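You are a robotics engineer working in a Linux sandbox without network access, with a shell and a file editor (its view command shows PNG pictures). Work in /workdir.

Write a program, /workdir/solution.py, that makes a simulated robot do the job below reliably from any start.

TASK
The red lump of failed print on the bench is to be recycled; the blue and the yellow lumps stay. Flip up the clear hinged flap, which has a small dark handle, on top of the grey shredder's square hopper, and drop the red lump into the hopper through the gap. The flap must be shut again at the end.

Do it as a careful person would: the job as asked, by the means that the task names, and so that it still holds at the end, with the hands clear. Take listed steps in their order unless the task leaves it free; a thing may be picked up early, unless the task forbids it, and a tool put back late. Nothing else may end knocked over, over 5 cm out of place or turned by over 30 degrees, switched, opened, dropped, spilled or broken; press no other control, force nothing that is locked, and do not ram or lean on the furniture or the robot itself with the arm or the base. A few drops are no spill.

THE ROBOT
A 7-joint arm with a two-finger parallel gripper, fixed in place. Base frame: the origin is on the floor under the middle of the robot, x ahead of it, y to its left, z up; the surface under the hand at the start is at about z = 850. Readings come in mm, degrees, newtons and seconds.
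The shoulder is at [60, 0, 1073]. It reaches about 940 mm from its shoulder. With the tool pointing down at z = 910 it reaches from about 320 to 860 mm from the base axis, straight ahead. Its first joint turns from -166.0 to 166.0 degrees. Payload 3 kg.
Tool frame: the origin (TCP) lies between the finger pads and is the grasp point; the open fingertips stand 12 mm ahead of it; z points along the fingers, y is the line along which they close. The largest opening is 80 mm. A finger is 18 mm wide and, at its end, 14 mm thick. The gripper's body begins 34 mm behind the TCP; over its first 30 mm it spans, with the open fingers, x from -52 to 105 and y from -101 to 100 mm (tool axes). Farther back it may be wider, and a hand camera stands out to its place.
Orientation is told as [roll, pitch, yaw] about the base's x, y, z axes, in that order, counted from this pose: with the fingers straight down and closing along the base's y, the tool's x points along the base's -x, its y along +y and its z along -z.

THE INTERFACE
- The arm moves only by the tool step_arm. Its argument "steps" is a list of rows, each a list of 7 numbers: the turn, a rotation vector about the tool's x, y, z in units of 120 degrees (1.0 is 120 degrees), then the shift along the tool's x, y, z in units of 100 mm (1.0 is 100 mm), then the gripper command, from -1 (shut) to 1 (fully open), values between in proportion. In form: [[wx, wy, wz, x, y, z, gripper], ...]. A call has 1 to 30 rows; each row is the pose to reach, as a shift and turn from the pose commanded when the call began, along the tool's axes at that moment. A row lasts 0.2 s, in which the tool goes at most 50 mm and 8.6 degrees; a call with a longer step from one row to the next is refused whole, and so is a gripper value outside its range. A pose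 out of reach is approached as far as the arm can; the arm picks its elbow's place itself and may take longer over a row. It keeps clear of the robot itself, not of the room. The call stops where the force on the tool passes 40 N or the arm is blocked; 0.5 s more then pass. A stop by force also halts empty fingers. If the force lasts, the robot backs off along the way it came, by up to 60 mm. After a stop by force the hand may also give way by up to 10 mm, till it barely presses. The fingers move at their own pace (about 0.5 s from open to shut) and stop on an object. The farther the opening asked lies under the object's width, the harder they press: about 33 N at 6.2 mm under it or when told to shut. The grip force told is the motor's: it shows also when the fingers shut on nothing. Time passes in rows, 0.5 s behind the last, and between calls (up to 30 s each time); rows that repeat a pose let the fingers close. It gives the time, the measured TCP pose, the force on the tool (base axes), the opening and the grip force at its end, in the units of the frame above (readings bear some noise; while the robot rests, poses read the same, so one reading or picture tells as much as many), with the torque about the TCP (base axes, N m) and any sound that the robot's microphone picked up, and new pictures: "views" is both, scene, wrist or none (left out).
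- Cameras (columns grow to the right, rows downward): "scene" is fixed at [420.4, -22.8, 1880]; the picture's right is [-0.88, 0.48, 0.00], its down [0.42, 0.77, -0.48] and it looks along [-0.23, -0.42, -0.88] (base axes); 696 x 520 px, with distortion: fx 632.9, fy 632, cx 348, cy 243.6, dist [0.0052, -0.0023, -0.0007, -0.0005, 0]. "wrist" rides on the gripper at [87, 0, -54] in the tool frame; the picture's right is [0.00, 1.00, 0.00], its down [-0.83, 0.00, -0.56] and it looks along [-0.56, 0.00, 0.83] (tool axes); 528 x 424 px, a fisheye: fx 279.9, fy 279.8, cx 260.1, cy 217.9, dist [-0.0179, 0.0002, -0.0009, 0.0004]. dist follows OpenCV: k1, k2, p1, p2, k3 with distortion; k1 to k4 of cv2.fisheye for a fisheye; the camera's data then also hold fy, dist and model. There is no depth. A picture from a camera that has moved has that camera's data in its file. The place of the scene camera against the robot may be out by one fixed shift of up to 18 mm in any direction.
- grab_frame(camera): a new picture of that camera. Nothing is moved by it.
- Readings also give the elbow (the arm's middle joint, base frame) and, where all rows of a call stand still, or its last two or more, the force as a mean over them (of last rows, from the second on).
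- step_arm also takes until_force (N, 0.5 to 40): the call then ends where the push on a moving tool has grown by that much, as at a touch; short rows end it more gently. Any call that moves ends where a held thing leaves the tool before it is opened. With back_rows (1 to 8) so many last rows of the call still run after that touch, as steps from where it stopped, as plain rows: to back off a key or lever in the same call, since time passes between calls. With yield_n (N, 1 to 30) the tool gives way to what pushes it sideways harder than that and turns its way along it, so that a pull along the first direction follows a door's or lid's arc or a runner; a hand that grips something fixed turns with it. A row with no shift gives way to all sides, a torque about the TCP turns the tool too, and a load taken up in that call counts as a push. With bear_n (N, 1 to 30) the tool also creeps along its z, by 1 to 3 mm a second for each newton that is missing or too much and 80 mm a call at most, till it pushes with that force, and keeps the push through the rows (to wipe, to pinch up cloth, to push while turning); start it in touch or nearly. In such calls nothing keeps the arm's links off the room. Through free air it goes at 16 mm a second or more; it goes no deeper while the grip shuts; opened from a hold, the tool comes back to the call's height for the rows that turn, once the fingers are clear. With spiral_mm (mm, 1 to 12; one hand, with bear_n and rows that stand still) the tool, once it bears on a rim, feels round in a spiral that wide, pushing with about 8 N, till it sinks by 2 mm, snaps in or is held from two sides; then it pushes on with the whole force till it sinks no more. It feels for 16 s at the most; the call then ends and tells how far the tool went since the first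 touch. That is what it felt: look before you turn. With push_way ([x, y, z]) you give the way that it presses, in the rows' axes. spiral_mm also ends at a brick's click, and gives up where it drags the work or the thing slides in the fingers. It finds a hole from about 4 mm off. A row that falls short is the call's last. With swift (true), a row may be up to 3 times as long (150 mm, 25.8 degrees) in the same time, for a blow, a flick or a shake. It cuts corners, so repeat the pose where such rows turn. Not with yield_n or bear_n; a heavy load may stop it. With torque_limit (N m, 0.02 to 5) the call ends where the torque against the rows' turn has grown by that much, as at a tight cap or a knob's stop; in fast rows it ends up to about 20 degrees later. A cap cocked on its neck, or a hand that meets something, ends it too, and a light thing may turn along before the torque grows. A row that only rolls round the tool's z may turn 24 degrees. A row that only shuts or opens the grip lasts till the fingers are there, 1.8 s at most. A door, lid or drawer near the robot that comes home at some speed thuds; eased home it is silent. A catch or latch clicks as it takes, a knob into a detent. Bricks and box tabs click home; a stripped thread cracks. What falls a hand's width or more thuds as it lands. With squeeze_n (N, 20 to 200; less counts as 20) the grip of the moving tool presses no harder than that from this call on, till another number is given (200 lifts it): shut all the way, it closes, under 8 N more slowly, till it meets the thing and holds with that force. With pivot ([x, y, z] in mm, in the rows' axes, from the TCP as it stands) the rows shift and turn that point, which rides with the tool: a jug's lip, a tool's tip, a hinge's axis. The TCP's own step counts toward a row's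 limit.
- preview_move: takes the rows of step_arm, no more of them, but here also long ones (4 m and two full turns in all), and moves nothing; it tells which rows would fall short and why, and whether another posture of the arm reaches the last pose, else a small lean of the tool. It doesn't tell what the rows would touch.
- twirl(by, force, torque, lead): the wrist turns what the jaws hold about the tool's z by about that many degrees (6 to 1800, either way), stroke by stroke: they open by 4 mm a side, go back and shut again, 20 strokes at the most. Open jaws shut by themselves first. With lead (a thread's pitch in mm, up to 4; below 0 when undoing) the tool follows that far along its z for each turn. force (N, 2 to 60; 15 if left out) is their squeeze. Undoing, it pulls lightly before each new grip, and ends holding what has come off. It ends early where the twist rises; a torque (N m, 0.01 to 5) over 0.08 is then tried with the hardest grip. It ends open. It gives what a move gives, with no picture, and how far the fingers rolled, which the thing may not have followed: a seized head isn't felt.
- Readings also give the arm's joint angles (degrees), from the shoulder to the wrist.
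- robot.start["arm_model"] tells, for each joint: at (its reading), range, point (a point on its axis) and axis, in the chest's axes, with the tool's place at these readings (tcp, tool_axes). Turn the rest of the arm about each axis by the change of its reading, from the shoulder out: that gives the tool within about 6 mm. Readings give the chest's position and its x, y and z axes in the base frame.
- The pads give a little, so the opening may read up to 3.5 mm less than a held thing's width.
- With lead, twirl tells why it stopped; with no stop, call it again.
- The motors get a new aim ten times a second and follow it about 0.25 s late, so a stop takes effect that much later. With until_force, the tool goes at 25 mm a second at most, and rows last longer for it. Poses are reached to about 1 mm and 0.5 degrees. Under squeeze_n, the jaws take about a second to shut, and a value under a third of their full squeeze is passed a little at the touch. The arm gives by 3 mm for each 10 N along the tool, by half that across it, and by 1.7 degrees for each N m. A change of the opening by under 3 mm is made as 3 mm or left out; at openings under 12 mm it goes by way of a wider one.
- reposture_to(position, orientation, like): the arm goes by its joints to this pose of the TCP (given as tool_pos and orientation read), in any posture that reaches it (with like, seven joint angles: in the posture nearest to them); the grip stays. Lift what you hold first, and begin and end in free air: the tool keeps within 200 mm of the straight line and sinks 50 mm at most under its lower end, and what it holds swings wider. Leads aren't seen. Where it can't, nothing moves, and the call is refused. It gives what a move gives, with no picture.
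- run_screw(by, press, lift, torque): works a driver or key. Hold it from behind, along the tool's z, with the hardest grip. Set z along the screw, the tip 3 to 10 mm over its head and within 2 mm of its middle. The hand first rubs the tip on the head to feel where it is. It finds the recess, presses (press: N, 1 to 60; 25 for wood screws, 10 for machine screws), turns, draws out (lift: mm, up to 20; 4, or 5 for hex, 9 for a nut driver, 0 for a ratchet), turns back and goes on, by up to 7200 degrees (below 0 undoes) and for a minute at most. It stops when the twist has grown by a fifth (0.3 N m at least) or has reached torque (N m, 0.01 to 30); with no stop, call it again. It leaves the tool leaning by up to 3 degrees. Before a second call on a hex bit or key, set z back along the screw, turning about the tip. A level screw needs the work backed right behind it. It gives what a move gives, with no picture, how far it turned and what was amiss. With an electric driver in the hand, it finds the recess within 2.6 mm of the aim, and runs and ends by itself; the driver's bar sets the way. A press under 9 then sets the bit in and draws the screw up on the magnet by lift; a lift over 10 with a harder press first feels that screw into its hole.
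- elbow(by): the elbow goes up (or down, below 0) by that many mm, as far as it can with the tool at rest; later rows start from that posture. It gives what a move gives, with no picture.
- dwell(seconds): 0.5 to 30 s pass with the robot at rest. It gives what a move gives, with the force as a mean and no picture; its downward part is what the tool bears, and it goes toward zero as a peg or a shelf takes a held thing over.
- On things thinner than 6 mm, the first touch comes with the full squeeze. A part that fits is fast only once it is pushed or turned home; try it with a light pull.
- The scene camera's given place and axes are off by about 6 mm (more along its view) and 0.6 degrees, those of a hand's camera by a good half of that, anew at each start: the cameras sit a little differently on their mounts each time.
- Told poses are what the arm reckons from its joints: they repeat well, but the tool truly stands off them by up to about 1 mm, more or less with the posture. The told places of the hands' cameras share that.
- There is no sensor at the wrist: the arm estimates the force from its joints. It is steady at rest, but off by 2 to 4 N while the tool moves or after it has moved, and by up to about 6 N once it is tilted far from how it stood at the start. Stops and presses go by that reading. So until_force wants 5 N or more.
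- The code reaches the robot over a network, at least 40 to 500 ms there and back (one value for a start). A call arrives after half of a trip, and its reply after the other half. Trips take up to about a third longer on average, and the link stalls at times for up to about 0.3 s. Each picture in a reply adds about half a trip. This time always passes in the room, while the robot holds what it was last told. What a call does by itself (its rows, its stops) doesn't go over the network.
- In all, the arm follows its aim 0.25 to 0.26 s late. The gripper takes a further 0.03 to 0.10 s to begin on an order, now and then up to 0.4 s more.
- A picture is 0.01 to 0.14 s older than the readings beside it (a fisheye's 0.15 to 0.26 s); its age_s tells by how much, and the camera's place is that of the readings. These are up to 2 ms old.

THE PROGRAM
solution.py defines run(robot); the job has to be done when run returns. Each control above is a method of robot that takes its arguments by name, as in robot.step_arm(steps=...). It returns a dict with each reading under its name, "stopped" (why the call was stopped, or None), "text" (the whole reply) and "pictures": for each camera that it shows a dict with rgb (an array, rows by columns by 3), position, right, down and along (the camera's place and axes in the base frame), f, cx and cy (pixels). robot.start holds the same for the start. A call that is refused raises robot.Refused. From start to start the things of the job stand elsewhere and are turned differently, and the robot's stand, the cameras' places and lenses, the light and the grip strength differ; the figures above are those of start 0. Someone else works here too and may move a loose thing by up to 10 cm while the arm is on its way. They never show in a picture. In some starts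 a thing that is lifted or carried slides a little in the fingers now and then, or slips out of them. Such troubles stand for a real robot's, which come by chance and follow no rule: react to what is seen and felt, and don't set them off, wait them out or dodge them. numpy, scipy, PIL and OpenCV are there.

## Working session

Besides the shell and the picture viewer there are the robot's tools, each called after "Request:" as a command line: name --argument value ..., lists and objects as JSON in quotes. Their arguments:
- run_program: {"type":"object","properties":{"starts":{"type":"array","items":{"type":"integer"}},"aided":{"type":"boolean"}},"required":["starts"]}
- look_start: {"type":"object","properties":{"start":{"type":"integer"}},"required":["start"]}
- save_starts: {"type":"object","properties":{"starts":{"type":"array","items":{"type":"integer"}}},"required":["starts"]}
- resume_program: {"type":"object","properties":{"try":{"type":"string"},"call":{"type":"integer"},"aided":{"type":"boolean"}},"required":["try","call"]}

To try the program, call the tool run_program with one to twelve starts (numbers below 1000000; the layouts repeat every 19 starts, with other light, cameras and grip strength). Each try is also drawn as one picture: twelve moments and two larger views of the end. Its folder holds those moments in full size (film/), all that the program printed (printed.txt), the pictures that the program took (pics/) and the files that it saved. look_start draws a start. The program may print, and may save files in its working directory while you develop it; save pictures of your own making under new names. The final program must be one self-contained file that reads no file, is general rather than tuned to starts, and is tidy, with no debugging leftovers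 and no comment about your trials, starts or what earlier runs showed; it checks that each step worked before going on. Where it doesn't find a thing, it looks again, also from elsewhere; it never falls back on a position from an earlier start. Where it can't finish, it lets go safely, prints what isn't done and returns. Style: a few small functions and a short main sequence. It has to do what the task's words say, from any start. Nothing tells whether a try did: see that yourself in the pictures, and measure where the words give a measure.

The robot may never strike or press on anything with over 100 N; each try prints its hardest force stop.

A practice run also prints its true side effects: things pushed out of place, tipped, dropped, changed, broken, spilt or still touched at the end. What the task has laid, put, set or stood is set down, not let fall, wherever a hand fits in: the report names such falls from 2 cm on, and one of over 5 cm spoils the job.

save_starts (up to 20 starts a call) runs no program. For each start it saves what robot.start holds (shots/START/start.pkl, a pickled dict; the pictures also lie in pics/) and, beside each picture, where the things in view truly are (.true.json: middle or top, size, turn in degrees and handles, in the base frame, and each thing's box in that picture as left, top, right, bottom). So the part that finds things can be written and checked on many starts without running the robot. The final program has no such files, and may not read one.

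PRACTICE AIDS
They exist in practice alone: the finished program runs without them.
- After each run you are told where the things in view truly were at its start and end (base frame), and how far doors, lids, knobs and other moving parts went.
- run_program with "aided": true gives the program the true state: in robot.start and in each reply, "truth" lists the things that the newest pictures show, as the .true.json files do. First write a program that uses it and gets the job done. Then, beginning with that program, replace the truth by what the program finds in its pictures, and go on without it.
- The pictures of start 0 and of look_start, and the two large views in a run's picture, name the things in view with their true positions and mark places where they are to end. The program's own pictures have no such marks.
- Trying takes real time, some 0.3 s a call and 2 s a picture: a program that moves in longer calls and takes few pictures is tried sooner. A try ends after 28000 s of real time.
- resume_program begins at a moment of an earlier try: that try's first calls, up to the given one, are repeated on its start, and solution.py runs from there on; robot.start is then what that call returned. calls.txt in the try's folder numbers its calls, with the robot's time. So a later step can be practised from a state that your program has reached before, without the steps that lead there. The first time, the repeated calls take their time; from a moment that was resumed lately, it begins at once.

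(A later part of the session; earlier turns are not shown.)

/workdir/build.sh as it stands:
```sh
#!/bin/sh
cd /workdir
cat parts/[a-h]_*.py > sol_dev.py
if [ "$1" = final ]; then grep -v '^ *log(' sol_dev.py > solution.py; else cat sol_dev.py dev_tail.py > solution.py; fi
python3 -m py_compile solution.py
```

```bash
cd /workdir && cat parts/d_*.py parts/e_*.py
```

```text
PIVOT, HANDLE = np.array([0, 66, 1100.0]), np.array([0, -40, 1131.0])
HANDLE_WIDTH, LUMP_WIDTH = (6, 13), (20, 44)  # the openings at which the fingers hold them
# Solids are [x from, to, y from, to, z from, to, radius added all round in x and y].
FLAP = np.array([[-75, 75, -65, 66, 1094, 1100, 0], [-31, 31, -40, -40, 1127, 1135, 4.5],
                 [-31, -31, -40, -40, 1100, 1135, 5], [31, 31, -40, -40, 1100, 1135, 5]])
MACHINE = np.array([[-88, 88, -80, 80, 850, 870, 0], [-88, -68, -80, 80, 850, 965, 0],
                    [68, 88, -80, 80, 850, 965, 0], [0, 0, 0, 0, 850, 930, 47], [88, 106, -70, 70, 850, 872, 0],
                    [-69, 69, -60, 60, 962, 1020, 0], [-69, -63, -60, 60, 962, 1094, 0],
                    [63, 69, -60, 60, 962, 1094, 0], [-69, 69, -60, -54, 962, 1094, 0],
                    [-69, 69, 54, 60, 962, 1094, 0], [-198, -96, -80, 80, 850, 1070, 0],
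                    [-186, -108, -91, -80, 955, 997, 0], [-200, -94, 80, 260, 850, 1045, 0]])
FURNITURE = np.array([[-290, 2000, -270, 400, 0, BENCH, 0], [-2000, 2000, 370, 500, 0, 3000, 0],      # bench, wall
                      [-220, 2000, 205, 400, 1380, 1550, 0], [340, 640, -20, 140, 850, 1110, 0]])     # shelf, extruder


def balls(xs, ys, zs, radius):
    points = patch(xs, ys, zs)
    return np.c_[points, np.full(len(points), radius)]


# Balls [x, y, z, radius] in the tool's frame; a finger's y counts from its pad.
FINGER = np.vstack([balls((-6, 6, 2), (3, 11, 2), (-5, 8.5, 2), 3), balls((-6, 6, 2), 21, (-32, -23, 2), 5)])
PALM = np.vstack([balls((-12, 12, 2), (-95, 95, 13), -41, 6), balls((-13, 13, 2), (-91, 91, 9), -65, 10),
                  balls((-14, 14, 2), (-86, 86, 7), -96, 14), balls(0, (-66, 90, 2), -120, 18),
                  balls((-20, 20, 2), -70, -128, 20), balls(0, 0, (-150, -130, 2), 45),
                  balls(-49, (-13, 13, 2), (-78, -47, 3), 3), balls((35, 65, 3), 0, -83, 11),
                  balls(94, (-10, 10, 2), -52, 4), balls(104, (-10, 10, 2), -67, 4), balls(89, 0, -67, 16)])
CAMERA = np.array([87, 0, -54])


def flap_turn(angle):
    return turn("x", -np.asarray(angle, float).reshape(-1, 1)).reshape(*np.shape(angle), 3, 3)


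def handle_at(angle):
    return PIVOT + flap_turn(angle) @ (HANDLE - PIVOT)


def angle_of(handle):
    y, z = np.array([handle - PIVOT, HANDLE - PIVOT]).T[1:]
    return -np.diff(np.degrees(np.arctan2(z, -y)))[0]


def distance(points, solids):
    nearest = np.inf
    for solid in solids:
        x, y, z = (np.maximum(np.maximum(solid[2 * i] - points[..., i], points[..., i] - solid[2 * i + 1]), 0)
                   for i in range(3))
        nearest = np.minimum(nearest, np.hypot(np.maximum(np.hypot(x, y) - solid[6], 0), z))
    return nearest


def in_sight(eyes, points):
    """Whether the lines from the eyes to the points miss the shredder and the furniture."""
    lines = np.linspace(*np.broadcast_arrays(eyes, points), 100)
    return distance(lines, [*MACHINE, *FURNITURE]).min(0) > 2


class Room:
    """What the arm has to keep clear of, in the shredder's frame."""

    def __init__(self, site):
        self.site, self.flap, self.lump, self.loose = site, 0.0, None, {}

    def space(self, centres, radii, flap=None):
        """The least free space round each set of balls."""
        column, pole = to_site(self.site, np.array([[60, 0, 0], [-160, 175, 0]]))[:, [0, 0, 1, 1]]
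        solids = [*MACHINE, *FURNITURE, *self.loose.values(), [*column, 0, 1130, 100], [*pole, 0, 3000, 40]]
        as_shut = (centres - PIVOT) @ flap_turn(self.flap if flap is None else flap) + PIVOT
        return (np.minimum(distance(centres, solids), distance(as_shut, FLAP)) - radii).min(-1)

    def hand_space(self, places, axes, gap, flap=None):
        """The free space round the fingers, which may come down to the bench, and round the rest of the hand."""
        finger = FINGER + [0, gap / 2, 0, 0]
        parts = (np.vstack([finger, finger * [1, -1, 1, 1]]), [-np.inf, -np.inf, BENCH + 22]), (PALM, -np.inf)
        return [self.space(np.maximum(places[..., None, :] + part[:, :3] @ np.swapaxes(axes, -1, -2), floor), part[:, 3], flap)
                for part, floor in parts]


class Arm:
    """The arm's kinematics in the base frame, for many postures at once."""

    def __init__(self, start):
        model = {name: np.array(value, float) for name, value in start["arm_model"].items()}
        self.zero, self.limits = model["at"], model["range"]
        self.limits[3, 0] = 38  # short of the stretched elbow
        self.points, self.tcp = model["point"] + start["chest position"], model["tcp"] + start["chest position"]
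        self.spins = model["axis"] / np.linalg.norm(model["axis"], axis=1, keepdims=True)
        self.tool = Rotation.from_matrix(model["tool_axes"].T).as_matrix()

    def joints(self, q):
        """The tool's place and axes, and a point on each joint with the joint's axis."""
        axes, shift, points, spins = np.tile(np.eye(3), (len(q), 1, 1)), 0, [], []
        for j in range(7):
            points.append(axes @ self.points[j] + shift)
            spins.append(axes @ self.spins[j])
            axes = axes @ Rotation.from_rotvec(np.outer(q[:, j] - self.zero[j], self.spins[j]), degrees=True).as_matrix()
            shift = points[j] - axes @ self.points[j]
        return axes @ self.tcp + shift, axes @ self.tool, np.stack(points, 1), np.stack(spins, 1)

    def solve(self, q, places, axes, rounds):
        """The postures that reach the poses by the least motion from q, and whether they do."""
        for _ in range(rounds):
            at, facing, points, spins = self.joints(q)
            miss = np.c_[(places - at) / 500, Rotation.from_matrix(axes @ facing.swapaxes(1, 2)).as_rotvec()]
            rates = np.concatenate([np.cross(spins, at[:, None] - points) / 500, spins], 2)
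            step = (rates @ np.linalg.solve(rates.swapaxes(1, 2) @ rates + 1e-4 * np.eye(6), miss[..., None]))[..., 0]
            step /= np.maximum(1, np.abs(step).max(1, keepdims=True) / 0.35)
            q = np.clip(q + np.degrees(step), self.limits[:, 0] + 3, self.limits[:, 1] - 3)
        return q, np.abs(miss).max(1) < 0.002

    def space(self, q, room, flap=None):
        """The free space round the links from the elbow to the wrist."""
        at, facing, points, spins = self.joints(q)
        elbow, wrist, fore, side = points[:, 3], points[:, 5], spins[:, 4], spins[:, 5]
        head = at - 207 * facing[..., 2]
        parts = [(elbow + 55 * spins[:, 3], 65), (elbow - 55 * spins[:, 3], 65), (wrist - 290 * fore, 62),
                 (wrist - 220 * fore, 60), (wrist - 150 * fore + 70 * side, 42), (wrist - 80 * fore + 82 * side, 40),
                 (wrist + 80 * side, 52), (wrist, 58), ((wrist + head) / 2, 52), (head + 15 * facing[..., 2], 50),
                 (head - 40 * facing[..., 2], 52)]
        centres = to_site(room.site, np.stack([centre for centre, _ in parts], 1))
        return room.space(centres, np.array([radius for _, radius in parts]), flap)


class Unfinished(Exception):
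    """A step can't be done; the text says why."""


def need(condition, problem):
    if not condition:
        raise Unfinished(problem)


def risk(space, least, scale):
    return np.where(space < least, np.inf, 4 * np.exp(-np.maximum(space, 0) / scale))


def plan(arm, room, now, paths, axes, costs, gap, flaps=None):
    """Picks the best of several tool paths (shredder's frame, each with fixed axes).

    Gives its index and the posture to begin it in.
    """
    flaps = np.full(paths.shape[:2], room.flap) if flaps is None else flaps
    fingers, palm = room.hand_space(paths, axes[:, None], gap, flaps)
    costs = costs + risk(fingers.min(1), 1, 4) + risk(palm.min(1), 2, 8) + 2 * risk(np.minimum(fingers, palm)[:, 0], 4, 12)
    places, facings = to_base(room.site, paths), turn("z", room.site[2]) @ axes
    bearing = np.degrees(np.arctan2(*(places[0, 0] - arm.points[0])[1::-1]))
    seeds = np.array([now] + [[bearing + swivel, -15, -swivel, 110, 0, 80, roll]
                              for swivel, roll in grid(range(-60, 61, 30), (-150, -45, 60))])
    best = np.inf, None, None
    for batch in np.array_split(np.argsort(costs), len(costs) // 40 + 1):
        if costs[batch[0]] >= best[0]:
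            break
        which = np.repeat(batch, len(seeds))
        first, ok = arm.solve(np.tile(seeds, (len(batch), 1)), places[which, 0], facings[which], 30)
        q, space, slack = first, np.inf, np.inf
        for step in range(paths.shape[1]):
            q, reached = arm.solve(q, places[which, step], facings[which], 4)
            ok &= reached
            space = np.minimum(space, arm.space(q, room, flaps[which, step]))
            slack = np.minimum(slack, np.abs(q[..., None] - arm.limits).min((1, 2)))
        total = (costs[which] + risk(space, 8, 15) + risk(slack, 3.5, 5) + np.abs(first - now).sum(1) / 400
                 + (first[:, 2] / 110) ** 2 + np.where(ok, 0, np.inf))
        if total.min() < best[0]:
            best = total.min(), which[total.argmin()], first[total.argmin()]
    need(best[1] is not None, "the hand has no room or no reach there")
    return best[1:]


def lifted(arm, room, q):
    """A posture, and others like it with the tool higher up or in front of the shredder."""
    at, facing, _, _ = arm.joints(q[None])
    x, y, z = to_site(room.site, at[0])
    spots = grid({x, np.clip(x, -100, 100)}, (y, -160, -220), {max(z, level) for level in (0, 1030, 1180, 1300)})
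    postures, ok = arm.solve(np.tile(q, (len(spots), 1)), to_base(room.site, spots), facing, 20)
    return [q, *postures[ok]]


def route(arm, room, start, goal, gap, carrying):
    """The postures to pass on a short free way between two postures, or None; a load stays over the bench."""
    def stations(way, count):
        return np.vstack([np.linspace(a, b, count) for a, b in zip(way, way[1:])])

    def length(way):
        at = to_site(room.site, arm.joints(stations(way, 6))[0])
        overhang = np.maximum(-180 - at[:, :2], 0).sum(1) * (at[:, 2] - BENCH) / 150
        return np.linalg.norm(np.diff(way, axis=0), axis=1).sum() + carrying * 3 * overhang.mean()

    def space(q):
        at, facing, _, _ = arm.joints(q)
        hand = room.hand_space(to_site(room.site, at), turn("z", -room.site[2]) @ facing, gap)
        return np.min([*hand, arm.space(q, room)], 0)

    ends = np.array([start, goal])
    end_space = space(ends)
    ways = sorted(([start, a, b, goal] for a in lifted(arm, room, start) for b in lifted(arm, room, goal)), key=length)
    shares = []
    for way in ways:
        q = stations(way, 24)
        wanted = np.minimum(30, (0.7 * end_space + 0.4 * np.linalg.norm(q[:, None] - ends, axis=2)).min(1))
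        shares.append(np.min((space(q) + 1) / (np.maximum(wanted, 0) + 1)))
        if shares[-1] >= 1:
            break
    log("route", len(shares), round(max(shares), 2))
    return ways[np.argmax(shares)][1:] if max(shares) > 0.5 else None


def tool_axes(heading, lean, side_lean=0):
    """Tool axes in the shredder's frame.

    At heading 0 the camera is on the near side; lean tips the hand toward the camera, side_lean along the fingers' line.
    """
    angles = np.stack(np.broadcast_arrays(heading + 90, -lean, side_lean), -1)
    return turn("ZYX", angles) @ DOWN


def view_options(target, spans, headings, leans):
    """Tool poses from which the hand camera sees a point from so far off, clear of the fingers."""
    choices, target = grid(spans, headings, leans), np.array(target, float)
    span, heading, lean = choices.T
    axes = tool_axes(heading, lean)
    eyes = target - span[:, None] * (axes @ [-0.375, 0, 0.927])
    costs = np.abs(choices - choices[0]) @ [1 / 60, 1 / 30, 1 / 10] + 20 * ~in_sight(eyes, target)
    return (eyes - axes @ CAMERA)[:, None], axes, costs


def flap_options(start, ends):
    """Ways to take the handle, swing the flap with the tool's axes fixed, and draw back."""
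    end, side, lean, back = grid(ends, (-90, 90), range(-30, 31, 10), range(-35, 11, 5)).T
    axes = flap_turn(back) @ tool_axes(side, lean)
    flaps = start + (end[:, None] - start) * np.r_[0, 0, np.linspace(0, 1, 8), 1, 1]
    paths = handle_at(flaps) - np.r_[50, 25, np.full(8, 2), 25, 50][:, None] * axes[:, None, :, 2]
    return paths, axes, np.abs(end - ends[0]) / 4 + np.abs(lean) / 30, flaps


def grasp_options(lump):
    """Ways down to a lump on the bench: along the fingers or plumb, upright or leaning away from neighbours."""
    leans = (-50, -40, -30, -20, -10, 0, 10, 15, 20, 25, 29, 32, 35)
    heading, lean, plumb, shy = grid(range(0, 360, 10), leans, (0, 1), (0, 4, 8)).T
    axes = tool_axes(heading, lean)
    grips = np.array([*lump, BENCH + 17]) + (shy * np.sign(lean))[:, None] * axes[..., 0] * [1, 1, 0]
    up = np.where(plumb[:, None], Z, -axes[..., 2])
    paths = grips[:, None] + np.array([100, 75, 50, 30, 15, 0])[:, None] * up[:, None]
    overhang = np.maximum(-235 - paths[:, 0, :2], 0).sum(1)
    return paths, axes, np.abs(lean) / 25 + shy / 4 + plumb / 20 + overhang / 30


def drop_options():
    """Ways to bring the lump down into the hopper's mouth, the lower the better."""
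    heading, lean, y, z = grid((-20, 0, 20, 160, 180, 200), range(-40, 41, 5), (-20, -10, 0), range(1066, 1115, 6)).T
    axes = tool_axes(heading, lean)
    paths = np.c_[0 * y, y, z][:, None] - np.array([110, 80, 50, 25, 0])[:, None] * axes[:, None, :, 2]
    return paths, axes, (z - 1066) / 4 + np.abs(lean) / 40 + np.abs(y) / 40
```

```bash
cd /workdir && cat parts/f_*.py parts/g_*.py parts/h_*.py dev_tail.py
```

```text
class Hand:
    """Moves the tool, and keeps the pose last commanded, from which the rows of a call count."""

    def __init__(self, robot):
        self.robot, self.arm, self.gap, self.mount, self.heard = robot, Arm(robot.start), 80, np.zeros(6), ""
        self.note(robot.start)

    def note(self, reply, aim=None):
        """Takes in a reply; tells whether the tool came to the pose aimed at."""
        self.q, self.at, self.force = (np.array(reply[name], float) for name in ("joint angles", "tool_pos", "ft_force"))
        self.opening, self.heard = reply["finger_gap"], self.heard + str(reply.get("heard", ""))
        arrived = aim is not None and not reply["stopped"]
        self.place, self.axes = aim if arrived else (self.at, turn("xyz", reply["orientation"]) @ DOWN)
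        return arrived

    def holds(self, widths):
        return self.gap == 0 and widths[0] < self.opening < widths[1]

    def glide(self, places, **options):
        """Takes the tool through base points without turning it; tells whether it arrived."""
        corners = np.vstack([self.place, places])
        rows = np.vstack([np.linspace(a, b, 2 + int(np.linalg.norm(b - a) / 25))[1:] for a, b in zip(corners, corners[1:])])
        steps = [[0, 0, 0, *shift, self.gap / 40 - 1] for shift in ((rows - self.place) @ self.axes / 100).tolist()]
        return self.note(self.robot.step_arm(steps=steps, **options), (rows[-1], self.axes))

    def grip(self, gap):
        self.gap = gap
        self.glide([self.place] * 2)

    def travel(self, postures):
        """Goes through postures, in pieces short enough to keep to the way between them."""
        loaded = self.holds(LUMP_WIDTH)
        for corner in postures:
            for q in np.linspace(self.q, corner, 2 + int(np.abs(corner - self.q).max() / 45))[1:]:
                (place,), (axes,), _, _ = self.arm.joints(q[None])
                if np.allclose(place, self.place, atol=0.5) and np.allclose(axes, self.axes, atol=0.01):
                    continue
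                angles = Rotation.from_matrix(axes @ DOWN).as_euler("xyz", degrees=True)
                reply = self.robot.reposture_to(position=place.tolist(), orientation=angles.tolist(), like=q.tolist())
                arrived = self.note(reply, (place, axes))
                need(self.holds(LUMP_WIDTH) or not loaded, "the lump slipped out of the fingers")
                need(arrived, "the arm was stopped on its way")

    def ready(self, room, options, gap):
        """Goes to the start of the best of these tool paths and gives that option; empty fingers are set to the gap."""
        paths, axes, costs, *flaps = options
        loaded = self.holds(LUMP_WIDTH)
        for _ in range(6):
            best, posture = plan(self.arm, room, self.q, paths, axes, costs, gap, *flaps)
            way = route(self.arm, room, self.q, posture, gap, loaded)
            if way:
                if gap != self.gap and not loaded:
                    self.grip(gap)
                self.travel(way)
                return [part[best] for part in options]
            costs[best] = np.inf
        raise Unfinished("the arm has no free way there")

    def look(self):
        """A picture from the hand camera, taken at rest."""
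        self.robot.dwell(seconds=0.6)
        return corrected(self.robot.grab_frame(camera="wrist")["pictures"]["wrist"], self.mount)


BENCH_TOP, HOPPER_FLOOR = ((-286, 560), (-272, 300)), ((-62, 62), (-52, 52))
# The lumps, the jar and the cup that stay: the least area (mm2) and the level of the colour, the radius and the height.
LOOSE = {"blue": (400, 9, 19, 30), "yellow": (400, 9, 20, 30), "flakes": (1200, 3, 44, 87), "pellets": (1200, 5, 42, 85)}


def blobs(cam, site, image, area, z, least, most=6000):
    """The middles of an image's patches that lie on a level of the shredder's frame, the largest first."""
    (left, right), (front, back) = area
    cells = np.stack(np.meshgrid(np.arange(left, right, 2), np.arange(front, back, 2), [z]), -1)[:, :, 0]
    match = cv2.GaussianBlur(sample(cam, image, to_base(site, cells), 0), (0, 0), 2)
    _, _, stats, middles = cv2.connectedComponentsWithStats((match > 0.5).astype(np.uint8))
    found = [np.r_[[left, front] + 2 * middles[i], z] for i in np.argsort(-stats[:, 4])
             if i and least < 4 * stats[i, 4] < most]
    return [middle for middle in found if in_sight(to_site(site, cam["position"]), middle)]


def shows(cam, site, middle, radius):
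    """Whether a thing on the bench lies wholly in the picture."""
    return project(cam, to_base(site, middle + patch((-radius, radius, 3), (-radius, radius, 3), 0)))[1].all()


def scan_bench(cam, room):
    """Notes the loose things that the picture shows; tells whether the red lump is among them."""
    images, eye = colours(cam), to_site(room.site, cam["position"])
    for colour, (least, level, radius, height) in LOOSE.items():
        for middle in blobs(cam, room.site, images[colour], BENCH_TOP, BENCH + level, least)[:1]:
            steep = np.linalg.norm((middle - eye)[:2]) < 2 * (eye[2] - BENCH)
            if steep and middle[0] > radius - 300 and (colour not in room.loose or shows(cam, room.site, middle, radius)):
                room.loose[colour] = [*middle[[0, 0, 1, 1]], BENCH, BENCH + height, radius]
    for lump in blobs(cam, room.site, images["red"], BENCH_TOP, BENCH + 9, 350, 2600):
        if shows(cam, room.site, lump, 14):
            room.lump = lump
            return True
    return False


# Views are the point looked at, the distances, and the tool's headings and leans, the preferred ones first.
SHREDDER_VIEWS = [((-20, -64, 1040), [span], headings, (8, 18, 28))
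                  for span, headings in ((290, (-50, -40, -30)), (290, (50, 40, 30)), (340, (0, -15, 15)))]
BENCH_VIEWS = [((x, y, BENCH + 15), (400, 340, 460), (0, 30, -30, 60, -60, 90, -90), (0, -10, 10, 20, 30))
               for x, y in ((0, -170), (-220, -100), (250, -170), (200, 40), (-250, 60))]
HOPPER_VIEW = (0, -20, 1030), (300, 330, 270), (0, 30, -30, 60, -60, 90, -90), (-20, -15, -10, -5, 0)


def look_at(hand, room, view):
    hand.ready(room, view_options(*view), 80)
    return hand.look()


def look_round(hand):
    """Pictures of the surroundings, taken with the arm drawn in."""
    for bearing in np.linspace(-100, 100, 5) * (-1 if hand.q[0] > 0 else 1):
        hand.travel([np.array([bearing, -40, 0, 100, 0, 115, 45])])
        yield hand.look()
    yield hand.robot.grab_frame(camera="scene")["pictures"]["scene"]


def find_shredder(hand, room, cams):
    """Spots the shredder in the pictures so far and measures it from three sides."""
    site, match = spot_shredder(cams)
    log("spot", site, match)
    if match < 0.68:
        cams += look_round(hand)
        site, match = spot_shredder(cams)
    need(match > 0.62, "it is in none of the pictures")
    views = [look_at(hand, Room(site), view) for view in SHREDDER_VIEWS]
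    cams += views
    site, mount, share = fit_shredder(views, site)
    log("fit", site, mount, share)
    need(share > 0.75, "its edges don't match the pictures")
    room.site, hand.mount = site, mount
    for cam in views:
        scan_bench(corrected(cam, mount), room)


@contextmanager
def by_the_handle(hand, room, ends):
    """Takes the handle in a way that reaches one of these angles, and lets go afterwards.

    Gives that angle and a function that swings the flap through angles.
    """
    path, axes, _, flaps = hand.ready(room, flap_options(room.flap, ends), 22)
    offset = path[2] - handle_at(room.flap)

    def swing(angles):
        arrived = hand.glide(to_base(room.site, handle_at(angles) + offset))
        room.flap = angle_of(to_site(room.site, hand.at) - offset)
        log("flap", room.flap)
        need(hand.holds(HANDLE_WIDTH), "the handle slipped out of the fingers")
        return arrived
    try:
        need(hand.glide(to_base(room.site, path[2]), until_force=10), "the way to the handle is blocked")
        hand.grip(0)
        need(hand.holds(HANDLE_WIDTH), "the fingers missed the handle")
        yield flaps[-1], swing
    finally:
        hand.grip(22)
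        hand.glide(hand.place - 50 * hand.axes[:, 2])


def open_flap(hand, room):
    with by_the_handle(hand, room, np.arange(88, 54, -3)) as (end, swing):
        need(swing(np.linspace(room.flap, end, 25)[1:]), "the flap is stuck")


def shut_flap(hand, room):
    """Eases the flap down and presses on, a little at a time, until its catch clicks."""
    with by_the_handle(hand, room, [0]) as (_, swing):
        need(swing(np.linspace(room.flap, 6, 22)[1:]), "the flap is stuck")
        hand.heard = ""
        for angles in [[4, 2, 1, 0], *np.arange(-1.0, -9, -1)[:, None]]:
            if not swing(angles) or "click" in hand.heard:
                break
        need(room.flap < (1.5 if "click" in hand.heard else 0.3), "its catch doesn't take")
        room.flap = 0.0


def find_lump(hand, room):
    """Looks over the bench from one place after another; tells whether the red lump lies there."""
    for view in BENCH_VIEWS:
        with suppress(Unfinished):
            if scan_bench(look_at(hand, room, view), room):
                return True
    return False


def hover_over_lump(hand, room):
    """Comes over the red lump, following it if it has been moved; gives the way down to it."""
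    for _ in range(5):
        need(room.lump is not None or find_lump(hand, room), "the red lump is nowhere on the bench")
        aim, room.lump = room.lump, None
        path, axes, _ = hand.ready(room, grasp_options(aim[:2]), 54)
        seen = scan_bench(hand.look(), room)
        log("lump", aim, room.lump, "axes", axes[:, 0], axes[:, 2], np.min(room.hand_space(path, axes, 54), 1), {c: np.array(b[1:3]) for c, b in room.loose.items()})
        if seen and np.all(np.abs((room.lump - aim) @ axes)[:2] < [8, 4]) and np.min(room.hand_space(path, axes, 54)) > 0:
            return to_base(room.site, path)
    raise Unfinished("the red lump doesn't stay in sight")


def pick_up(hand, room):
    path = hover_over_lump(hand, room)
    if hand.glide(path[2]) and hand.glide(path[-1], until_force=10):
        hand.grip(0)
    if not hand.holds(LUMP_WIDTH):
        hand.grip(54)
    hand.glide(path[0])
    need(hand.holds(LUMP_WIDTH), "the fingers didn't get the lump")


def let_go(hand, room, options):
    """Lowers the lump along the best of these ways and opens the fingers at its end."""
    path = to_base(room.site, hand.ready(room, options, 48)[0])
    down = hand.glide(path[2]) and hand.glide(path[-1], until_force=10)
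    if down or np.linalg.norm(hand.at - path[-1]) < 15:
        hand.grip(48)
    hand.glide(path[0])
    need(not hand.holds(LUMP_WIDTH), "the way down is blocked")


def in_hopper(hand, room):
    cam = look_at(hand, room, HOPPER_VIEW)
    log("hopper", blobs(cam, room.site, colours(cam)["red"], HOPPER_FLOOR, 1030, 120))
    return bool(blobs(cam, room.site, colours(cam)["red"], HOPPER_FLOOR, 1030, 120))


def feed_lump(hand, room):
    """Brings the red lump into the hopper, from the fingers or from wherever it lies by now."""
    if not hand.holds(LUMP_WIDTH):
        if room.lump is None and in_hopper(hand, room):
            return
        pick_up(hand, room)
    let_go(hand, room, drop_options())
    need(in_hopper(hand, room), "the red lump isn't seen in the hopper")


def put_back(hand, room):
    let_go(hand, room, grasp_options(room.lump[:2]))


def stand_clear(hand, room):
    hand.ready(room, view_options(*SHREDDER_VIEWS[-1]), 80)


def run(robot):
    hand, room = Hand(robot), Room(None)

    def attempt(what, step, *more, tries=3):
        for _ in range(tries):
            try:
                step(hand, room, *more)
                return True
            except (Unfinished, robot.Refused) as problem:
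                reason = problem
                log("RETRY", what, problem)
        print(f"Not done: {what} ({reason}).")
        return False

    if not attempt("finding the shredder, and so the whole job", find_shredder, list(robot.start["pictures"].values())):
        return
    if attempt("opening the flap and feeding in the red lump", open_flap):
        attempt("dropping the red lump into the hopper", feed_lump, tries=7)
    if hand.holds(LUMP_WIDTH):
        attempt("putting the red lump back", put_back)
    if room.flap and not hand.holds(LUMP_WIDTH):
        attempt("shutting the flap", shut_flap)
    attempt("drawing the hand clear", stand_clear)


import pickle as _pickle
np.set_printoptions(suppress=True, precision=1, linewidth=200)
_lines, _calls = [], []
def log(*a):
    _lines.append(" ".join(str(x) for x in a))
class _Spy:
    def __init__(self, robot):
        self._r, self.start, self.Refused = robot, robot.start, robot.Refused
    def __getattr__(self, name):
        def call(**kw):
            try:
                r = getattr(self._r, name)(**kw)
            except self.Refused as e:
                log("  REFUSED", name, e); raise
            _calls.append((name, kw, r))
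            if name in ("step_arm", "reposture_to"):
                lid = [t["now"] for t in r.get("truth", []) if t["name"] == "shredder lid"]
                extra = [l for l in r["text"].split("\n") if l.split(":")[0] not in ("t", "tool_pos", "orientation", "ft_force", "torque", "finger_gap", "grasp_force", "joint angles", "elbow", "chest position", "chest axes", "mean force", "joints allow a turn about the tool's z of")]
                log("  ", len(_calls), name[:4], r["t"], r["tool_pos"], "F", r["ft_force"], "gap", r["finger_gap"], r["grasp_force"], (r["stopped"] or "")[:90], lid or "", extra or "")
            return r
        return call
_run = run
def run(robot):
    try:
        _run(_Spy(robot))
    finally:
        open("log.txt", "w").write("\n".join(_lines) + "\n")
        _pickle.dump(_calls, open("calls.pkl", "wb"))
```

```bash
cd /workdir && ./build.sh && ls runs | tail -5
```

```text
011_start0
011_start12
011_start15
011_start3
011_start5
```

Request:
run_program --starts '[3,5,15,2]' --aided true

```text
start 3: the program ran to its end; ended at 104 s after 60 calls; force stops 0; side effects: none; picture: runs/012_start3/film.png
truly, at the start (base frame, mm): failed print middle [632.0, 404.0, 863.0], turned 61.0 degrees; shredder hopper top [350.0, 600.0, 1015.0], turned 0.0 degrees
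truly, at the end (base frame, mm): failed print middle [383.0, 600.0, 1024.0], turned 50.0 degrees; shredder hopper top [350.0, 600.0, 1015.0], turned 0.0 degrees; shredder lid middle [350.0, 596.0, 1101.0], turned to -0.0 degrees (shut 0.0, open 100.0); front shredder rotor middle [350.0, 574.0, 995.0], turned to -0.2 degrees (shut 0.0, open 360.0); plastic shredder power switch middle [228.0, 515.0, 975.0], turned to 7.0 degrees (shut -7.0, open 7.0); rear shredder rotor middle [350.0, 626.0, 995.0], turned to -0.0 degrees (shut 0.0, open 360.0); plastic shredder run button middle [178.0, 517.0, 980.0], slid to -0.0 (shut 0.0, open 3.0); failed print middle [345.0, 450.0, 863.0], turned 140.0 degrees; flake cup middle [350.0, 600.0, 891.0], turned 0.0 degrees; failed print middle [295.0, 390.0, 863.0], turned -170.0 degrees
truly, parts that move: shredder lid turns from 0 (shut) to 100 (open) degrees: -0 at the start, -0 to 69.7 on the way, -0 at the end; front shredder rotor turns from 0 (shut) to 360 (open) degrees: 0 at the start, -0.2 to 0 on the way, -0.2 at the end; plastic shredder power switch turns from -7 (shut) to 7 (open) degrees: 7 at the start, 7 to 7 on the way, 7 at the end; plastic shredder run button slides from 0 (shut) to 3 (open) mm: -0 at the start, -0 to -0 on the way, -0 at the end; rear shredder rotor turns from 0 (shut) to 360 (open) degrees: 0 at the start, 0 to 0 on the way, -0 at the end; filament extruder heater switch turns from -7 (shut) to 7 (open) degrees: -7 at the start, -7 to -7 on the way, -7 at the end; filament extruder auger switch turns from -7 (shut) to 7 (open) degrees: -7 at the start, -7 to -7 on the way, -7 at the end

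start 5: the program ran to its end; ended at 110 s after 66 calls; force stops 0; side effects: none; picture: runs/012_start5/film.png
truly, at the start (base frame, mm): failed print middle [45.0, 727.0, 863.0], turned -107.0 degrees; shredder hopper top [177.0, 742.0, 1015.0], turned -45.0 degrees
truly, at the end (base frame, mm): failed print middle [179.0, 740.0, 1024.0], turned -95.0 degrees; shredder lid middle [174.0, 739.0, 1101.0], turned to -0.0 degrees (shut 0.0, open 100.0); plastic shredder power switch middle [30.0, 768.0, 975.0], turned to 7.0 degrees (shut -7.0, open 7.0); rear shredder rotor middle [195.0, 761.0, 995.0], turned to 0.0 degrees (shut 0.0, open 360.0); plastic shredder run button middle [-4.0, 805.0, 980.0], slid to -0.0 (shut 0.0, open 3.0); flake cup middle [177.0, 742.0, 891.0], turned -45.0 degrees
truly, parts that move: plastic shredder power switch turns from -7 (shut) to 7 (open) degrees: 7 at the start, 7 to 7 on the way, 7 at the end; plastic shredder run button slides from 0 (shut) to 3 (open) mm: -0 at the start, -0 to -0 on the way, -0 at the end; front shredder rotor turns from 0 (shut) to 360 (open) degrees: 0 at the start, 0 to 0 on the way, 0 at the end; shredder lid turns from 0 (shut) to 100 (open) degrees: -0 at the start, -0 to 60.5 on the way, -0 at the end; rear shredder rotor turns from 0 (shut) to 360 (open) degrees: 0 at the start, 0 to 0 on the way, 0 at the end

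start 15: the program ran to its end; ended at 116 s after 63 calls; force stops 0; side effects: none; picture: runs/012_start15/film.png
truly, at the start (base frame, mm): failed print middle [444.0, -48.0, 863.0], turned 115.0 degrees; shredder hopper top [530.0, -106.0, 1015.0], turned -135.0 degrees; shredder lid middle [527.0, -103.0, 1101.0], turned to -0.0 degrees (shut 0.0, open 100.0); failed print middle [675.0, -312.0, 1463.0], turned -134.0 degrees; front shredder rotor middle [512.0, -88.0, 995.0], turned to 0.0 degrees (shut 0.0, open 360.0); rear shredder rotor middle [549.0, -124.0, 995.0], turned to 0.0 degrees (shut 0.0, open 360.0); plastic shredder power switch middle [556.0, 41.0, 975.0], turned to 7.0 degrees (shut -7.0, open 7.0); flake cup middle [530.0, -106.0, 891.0], turned -135.0 degrees
truly, at the end (base frame, mm): failed print middle [499.0, -85.0, 1032.0], turned 171.0 degrees; shredder hopper top [530.0, -106.0, 1015.0], turned -135.0 degrees; shredder lid middle [527.0, -103.0, 1101.0], turned to -0.0 degrees (shut 0.0, open 100.0); front shredder rotor middle [512.0, -88.0, 995.0], turned to 0.0 degrees (shut 0.0, open 360.0); plastic shredder power switch middle [556.0, 41.0, 975.0], turned to 7.0 degrees (shut -7.0, open 7.0); rear shredder rotor middle [549.0, -124.0, 995.0], turned to 0.0 degrees (shut 0.0, open 360.0); plastic shredder run button middle [593.0, 74.0, 980.0], slid to -0.0 (shut 0.0, open 3.0); failed print middle [675.0, -312.0, 1463.0], turned -134.0 degrees; flake cup middle [530.0, -106.0, 891.0], turned -135.0 degrees; failed print middle [477.0, 53.0, 863.0], turned 5.0 degrees; failed print middle [470.0, 131.0, 863.0], turned 55.0 degrees
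truly, parts that move: shredder lid turns from 0 (shut) to 100 (open) degrees: -0 at the start, -0 to 79.5 on the way, -0 at the end; front shredder rotor turns from 0 (shut) to 360 (open) degrees: 0 at the start, 0 to 0 on the way, 0 at the end; rear shredder rotor turns from 0 (shut) to 360 (open) degrees: 0 at the start, 0 to 0 on the way, 0 at the end; plastic shredder power switch turns from -7 (shut) to 7 (open) degrees: 7 at the start, 7 to 7 on the way, 7 at the end; plastic shredder run button slides from 0 (shut) to 3 (open) mm: -0 at the start, -0 to -0 on the way, -0 at the end

start 2: the program ran to its end; ended at 111 s after 64 calls; force stops 0; side effects: none; picture: runs/012_start2/film.png
truly, at the start (base frame, mm): failed print middle [243.0, 208.0, 863.0], turned 106.0 degrees; shredder hopper top [450.0, 300.0, 1015.0], turned -90.0 degrees; shredder lid middle [446.0, 300.0, 1101.0], turned to -0.0 degrees (shut 0.0, open 100.0); front shredder rotor middle [424.0, 300.0, 995.0], turned to 0.0 degrees (shut 0.0, open 360.0); rear shredder rotor middle [476.0, 300.0, 995.0], turned to 0.0 degrees (shut 0.0, open 360.0)
truly, at the end (base frame, mm): failed print middle [449.0, 313.0, 1024.0], turned -90.0 degrees; shredder lid middle [446.0, 300.0, 1101.0], turned to -0.0 degrees (shut 0.0, open 100.0); plastic shredder power switch middle [365.0, 422.0, 975.0], turned to 7.0 degrees (shut -7.0, open 7.0); rear shredder rotor middle [476.0, 300.0, 995.0], turned to -0.0 degrees (shut 0.0, open 360.0); plastic shredder run button middle [367.0, 472.0, 980.0], slid to -0.0 (shut 0.0, open 3.0); failed print middle [300.0, 308.0, 863.0], turned 50.0 degrees; flake cup middle [450.0, 300.0, 891.0], turned -90.0 degrees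; failed print middle [240.0, 358.0, 863.0], turned 100.0 degrees
truly, parts that move: shredder lid turns from 0 (shut) to 100 (open) degrees: -0 at the start, -0 to 79.1 on the way, -0 at the end; front shredder rotor turns from 0 (shut) to 360 (open) degrees: 0 at the start, 0 to 0 on the way, -0 at the end; rear shredder rotor turns from 0 (shut) to 360 (open) degrees: 0 at the start, 0 to 0 on the way, -0 at the end; plastic shredder power switch turns from -7 (shut) to 7 (open) degrees: 7 at the start, 7 to 7 on the way, 7 at the end; plastic shredder run button slides from 0 (shut) to 3 (open) mm: -0 at the start, -0 to -0 on the way, -0 at the end
```

```bash
cd /workdir && for s in 3 5 15 2; do echo == $s; grep -v '^  ' runs/012_start$s/log.txt | grep -v '^route 1 1' | cut -c1-220; cat runs/012_start$s/printed.txt; done; cat runs/012_start5/log.txt | grep '^  ' | cut -c1-150
```

```text
== 3
spot [338.4 586.7   0.4] 0.8458533481076745
route 1 3.55
route 1 3.43
route 1 3.43
fit [350.5 599.8  -0.2] [-1.3 -4.6 -8.4 -0.3  0.1  0. ] 0.9780701754385965
flap 69.40685719537115
route 15 1.4
lump [ 280.6 -194.7  859. ] [ 282.  -195.2  859. ] axes [ 0.9 -0.3 -0.3] [-0.2  0.1 -1. ] [19.  16.8] {'blue': array([  -5.1, -149.9]), 'yellow': array([ -55.4, -209.4]), 'flakes': array([ 189.2, -159.6]), 'pellets': arr
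route 7 1.41
route 7 1.41
hopper [array([  28.7,  -10.7, 1030. ])]
route 5 1.32
flap 6.102569499498479
flap 1.6309623889427556
flap -0.16154750730922984
== 5
spot [180.6 746.1 317.5] 0.8128911497680744
route 1 2.3
fit [176.5 742.6 315.1] [ 0.  -1.4 -4.1 -0.1  0.2  0.1] 0.9429824561403509
flap 60.36331987992774
route 21 1.21
lump [ -82.5 -100.2  859. ] [-81.8 -96.9 859. ] axes [-0.  -0.8 -0.5] [ 0.   0.5 -0.8] [14.4  7.3] {'flakes': array([ 189.5, -158.1]), 'pellets': array([ 433. , -169.8]), 'blue': array([-190.7, -183.9]), 'yellow': array(
route 16 1.41
route 24 1.25
hopper [array([   2.5,   -6.2, 1030. ])]
route 5 1.4
flap 5.9621942770994245
flap 1.7823261263459784
flap 1.56161507905356
flap 0.8609305260232745
flap -0.12125897326005841
== 15
spot [517.  -93.  220.7] 0.7855637170796406
route 1 3.24
route 1 2.22
route 1 2.48
fit [ 530.6 -107.3  225.1] [ 2.  -1.7 -7.3 -0.2  0.1 -0. ] 0.9385964912280702
flap 78.94286490815591
route 84 0.8
lump [  19.6 -100.   859. ] [ 19.9 -98.9 859. ] axes [-0.  -0.9 -0.3] [ 0.   0.3 -0.9] [ 8.6 16.2] {'blue': array([ -75.3, -150.3]), 'yellow': array([-124.9, -210.1]), 'flakes': array([ 187.9, -157.4]), 'pellets': array(
route 120 0.72
hopper [array([   7.7,  -29.2, 1030. ])]
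flap 6.140117914226099
flap 1.4037732595372994
flap 1.1360638413476813
flap -0.7196685616953538
== 2
spot [443.2 294.9 270.5] 0.8691605700636637
route 1 2.89
route 1 3.22
fit [450.1 299.3 270. ] [-0.8 -4.1 -8.8 -0.3  0.   0.1] 0.9649122807017544
flap 78.70955369919807
route 37 1.33
lump [  91.4 -205.5  859. ] [  91.9 -206.9  859. ] axes [ 0.9 -0.   0.5] [ 0.5 -0.  -0.9] [19.  19.6] {'blue': array([  -8.2, -149.2]), 'yellow': array([ -58.5, -209.9]), 'flakes': array([ 186.9, -161.6]), 'pellets': arr
route 22 1.05
route 7 1.38
hopper [array([ -10.4,   -6.3, 1030. ])]
route 5 1.17
flap 6.041635469317939
flap 1.7756661051994733
flap 1.5624741097669421
flap 1.1696813929526684
flap -0.4528067549808146
   1 repo 1.9 [-167.3, 380.8, 1218.1] F [-0.3, -0.8, 0.9] gap 79.9 0.0   
   2 repo 3.9 [-201.5, 437.8, 1120.0] F [-0.3, 0.5, 0.7] gap 79.9 0.0   
   3 repo 5.8 [-179.8, 507.6, 1046.6] F [-1.4, -0.4, 1.4] gap 79.9 0.1  [-0.0] 
   4 repo 7.6 [-112.3, 589.6, 1032.6] F [0.2, 0.4, 1.2] gap 79.9 0.2  [-0.0] 
   5 repo 9.4 [-19.4, 663.4, 1100.7] F [-1.0, 0.7, 0.2] gap 79.9 0.0  [-0.0] 
   6 repo 11.3 [73.5, 697.3, 1250.1] F [-1.4, -0.5, -0.2] gap 79.9 0.0  [-0.0] 
   9 repo 13.5 [73.3, 697.3, 1249.7] F [-1.3, -0.5, -0.3] gap 79.9 0.1  [-0.0] 
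   10 repo 15.4 [99.7, 683.8, 1251.9] F [-1.2, 0.5, 0.4] gap 79.9 0.0  [-0.0] 
   11 repo 17.2 [129.6, 661.2, 1249.1] F [-0.1, 0.4, 0.2] gap 79.9 0.1  [-0.0] 
   14 repo 19.5 [130.6, 661.3, 1249.5] F [-0.9, 0.6, -0.2] gap 79.9 0.1  [-0.0] 
   15 repo 20.9 [99.4, 660.2, 1271.2] F [0.1, 0.3, 0.5] gap 79.9 0.0  [-0.0] 
   16 repo 22.4 [71.0, 656.4, 1292.8] F [-0.2, -0.1, 0.9] gap 79.9 0.1  [-0.0] 
   19 step 30.1 [71.3, 656.4, 1292.9] F [-0.1, 0.0, 0.9] gap 21.8 0.0  [-0.0] 
   20 repo 31.8 [93.5, 679.5, 1253.8] F [-0.2, -0.8, 1.6] gap 21.8 0.1  [-0.0] 
   21 repo 33.4 [120.9, 692.8, 1215.1] F [-1.4, 0.1, 1.6] gap 21.8 0.1  [-0.0] 
   22 repo 35.0 [154.7, 696.1, 1176.8] F [0.6, -0.2, 1.0] gap 21.8 0.0  [-0.0] 
   23 step 37.5 [148.4, 713.5, 1132.9] F [-1.2, -1.1, 2.1] gap 21.8 0.1  [-0.0] 
   24 step 38.8 [148.6, 713.5, 1132.9] F [-0.7, -0.9, 2.5] gap 9.6 30.1  [-0.0] 
   25 step 44.1 [204.8, 770.1, 1212.4] F [-4.6, -3.2, 3.5] gap 9.9 30.1  [60.4] 
   26 step 45.6 [204.9, 770.2, 1212.4] F [-2.3, -0.6, 0.5] gap 21.8 0.0  [60.5] 
   27 step 46.7 [212.7, 753.5, 1255.2] F [-0.7, -0.3, 1.4] gap 21.8 0.1  [60.5] 
   28 step 49.5 [212.8, 753.6, 1255.8] F [-0.8, -0.6, 0.2] gap 53.8 0.1  [60.5] 
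   29 repo 51.3 [153.2, 737.3, 1261.0] F [0.4, -0.5, 0.5] gap 53.8 0.1  [60.5] 
   30 repo 53.0 [83.6, 716.3, 1275.3] F [-0.5, -0.2, 1.1] gap 53.8 0.1  [60.5] 
   31 repo 54.8 [5.6, 687.2, 1299.7] F [0.0, -0.5, -0.5] gap 53.8 0.1  [60.5] 
   32 repo 56.5 [4.6, 687.7, 952.2] F [-0.9, 1.2, 1.9] gap 53.8 0.1  [60.5] 
   35 step 59.2 [24.2, 706.5, 909.5] F [-0.8, -0.3, 2.1] gap 53.8 0.1  [60.5] 
   36 step 61.8 [42.6, 725.5, 867.0] F [-0.3, -1.4, -0.2] gap 53.8 0.1  [60.5] 
   37 step 63.0 [42.6, 725.5, 867.1] F [-0.3, -1.3, -0.2] gap 33.3 30.0  [60.5] 
   38 step 64.6 [5.5, 687.3, 951.0] F [-0.5, -0.8, 0.8] gap 33.3 30.0  [60.5] 
   39 repo 67.3 [6.5, 687.8, 1180.4] F [-1.1, -0.2, 0.7] gap 33.3 30.2  [60.5] 
   40 repo 69.0 [135.9, 701.7, 1175.2] F [-0.8, 0.0, 0.7] gap 33.3 29.9  [60.5] 
   41 step 70.3 [150.6, 716.8, 1118.1] F [-0.8, 0.9, 1.3] gap 33.3 30.1  [60.5] 
   42 step 72.9 [162.2, 728.0, 1072.1] F [-0.7, 0.0, 1.6] gap 33.3 30.1  [60.5] 
   43 step 74.3 [162.5, 727.9, 1071.9] F [-0.9, 0.2, 1.6] gap 48.2 0.0  [60.5] 
   44 step 76.0 [135.7, 701.6, 1174.9] F [0.5, -0.3, -0.1] gap 48.2 0.0  [60.5] 
   45 step 77.5 [135.6, 701.7, 1175.1] F [0.5, -0.1, 0.6] gap 79.9 0.1  [60.5] 
   46 repo 78.8 [63.7, 628.8, 1300.1] F [0.0, 1.1, 1.6] gap 79.9 0.0  [60.5] 
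   47 repo 80.6 [209.6, 658.9, 1259.2] F [-0.2, 0.0, 0.0] gap 79.9 0.0  [60.5] 
   48 repo 82.4 [199.3, 690.9, 1300.0] F [0.7, -1.3, -0.3] gap 79.9 0.1  [60.5] 
   49 repo 83.7 [199.9, 691.5, 1250.2] F [-0.8, 0.4, 0.9] gap 79.9 0.1  [60.5] 
   52 step 87.0 [199.8, 691.6, 1249.3] F [-0.4, 0.6, 1.1] gap 22.1 0.0  [60.5] 
   53 repo 88.4 [199.7, 691.3, 1299.9] F [-0.5, 0.4, 0.6] gap 22.1 0.0  [60.5] 
   54 repo 89.8 [220.6, 750.9, 1250.7] F [-0.7, 0.5, -0.4] gap 22.1 0.1  [60.5] 
   55 step 92.5 [205.2, 770.5, 1209.0] F [-1.0, -0.6, 0.4] gap 22.1 0.1  [60.5] 
   56 step 93.7 [205.5, 770.5, 1208.8] F [-1.4, -1.0, 0.4] gap 9.9 30.3  [60.3] 
   57 step 98.5 [151.4, 716.5, 1143.5] F [0.8, 1.5, 2.0] gap 9.9 29.7  [6.0] 
   58 step 99.9 [149.4, 714.8, 1135.9] F [3.6, 6.1, 7.1] gap 9.9 30.3  [1.9] 
   59 step 100.7 [149.3, 714.7, 1135.5] F [3.6, 6.5, 9.5] gap 9.9 29.7  [1.7] 
   60 step 101.5 [149.1, 714.4, 1134.2] F [1.0, 5.0, 2.8] gap 9.9 30.3  [1.0] 
   61 step 102.3 [148.9, 713.8, 1132.4] F [2.1, 7.5, 9.7] gap 9.9 30.1  [-0.0] ['heard: click']
   62 step 104.4 [148.9, 713.9, 1132.3] F [-0.2, -0.2, 0.8] gap 21.8 0.0  [-0.0] 
   63 step 105.6 [162.9, 692.0, 1170.0] F [-0.2, 0.7, -0.4] gap 21.8 0.2  [-0.0] 
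   64 step 107.1 [163.0, 692.1, 1169.9] F [0.0, 0.7, -0.2] gap 79.5 0.0  [-0.0] 
   65 repo 108.7 [79.9, 685.8, 1216.6] F [0.3, 0.5, -0.2] gap 79.5 0.1  [-0.0] 
   66 repo 110.2 [63.2, 657.6, 1293.0] F [-0.9, 0.8, 1.1] gap 79.5 0.0  [-0.0] 
```

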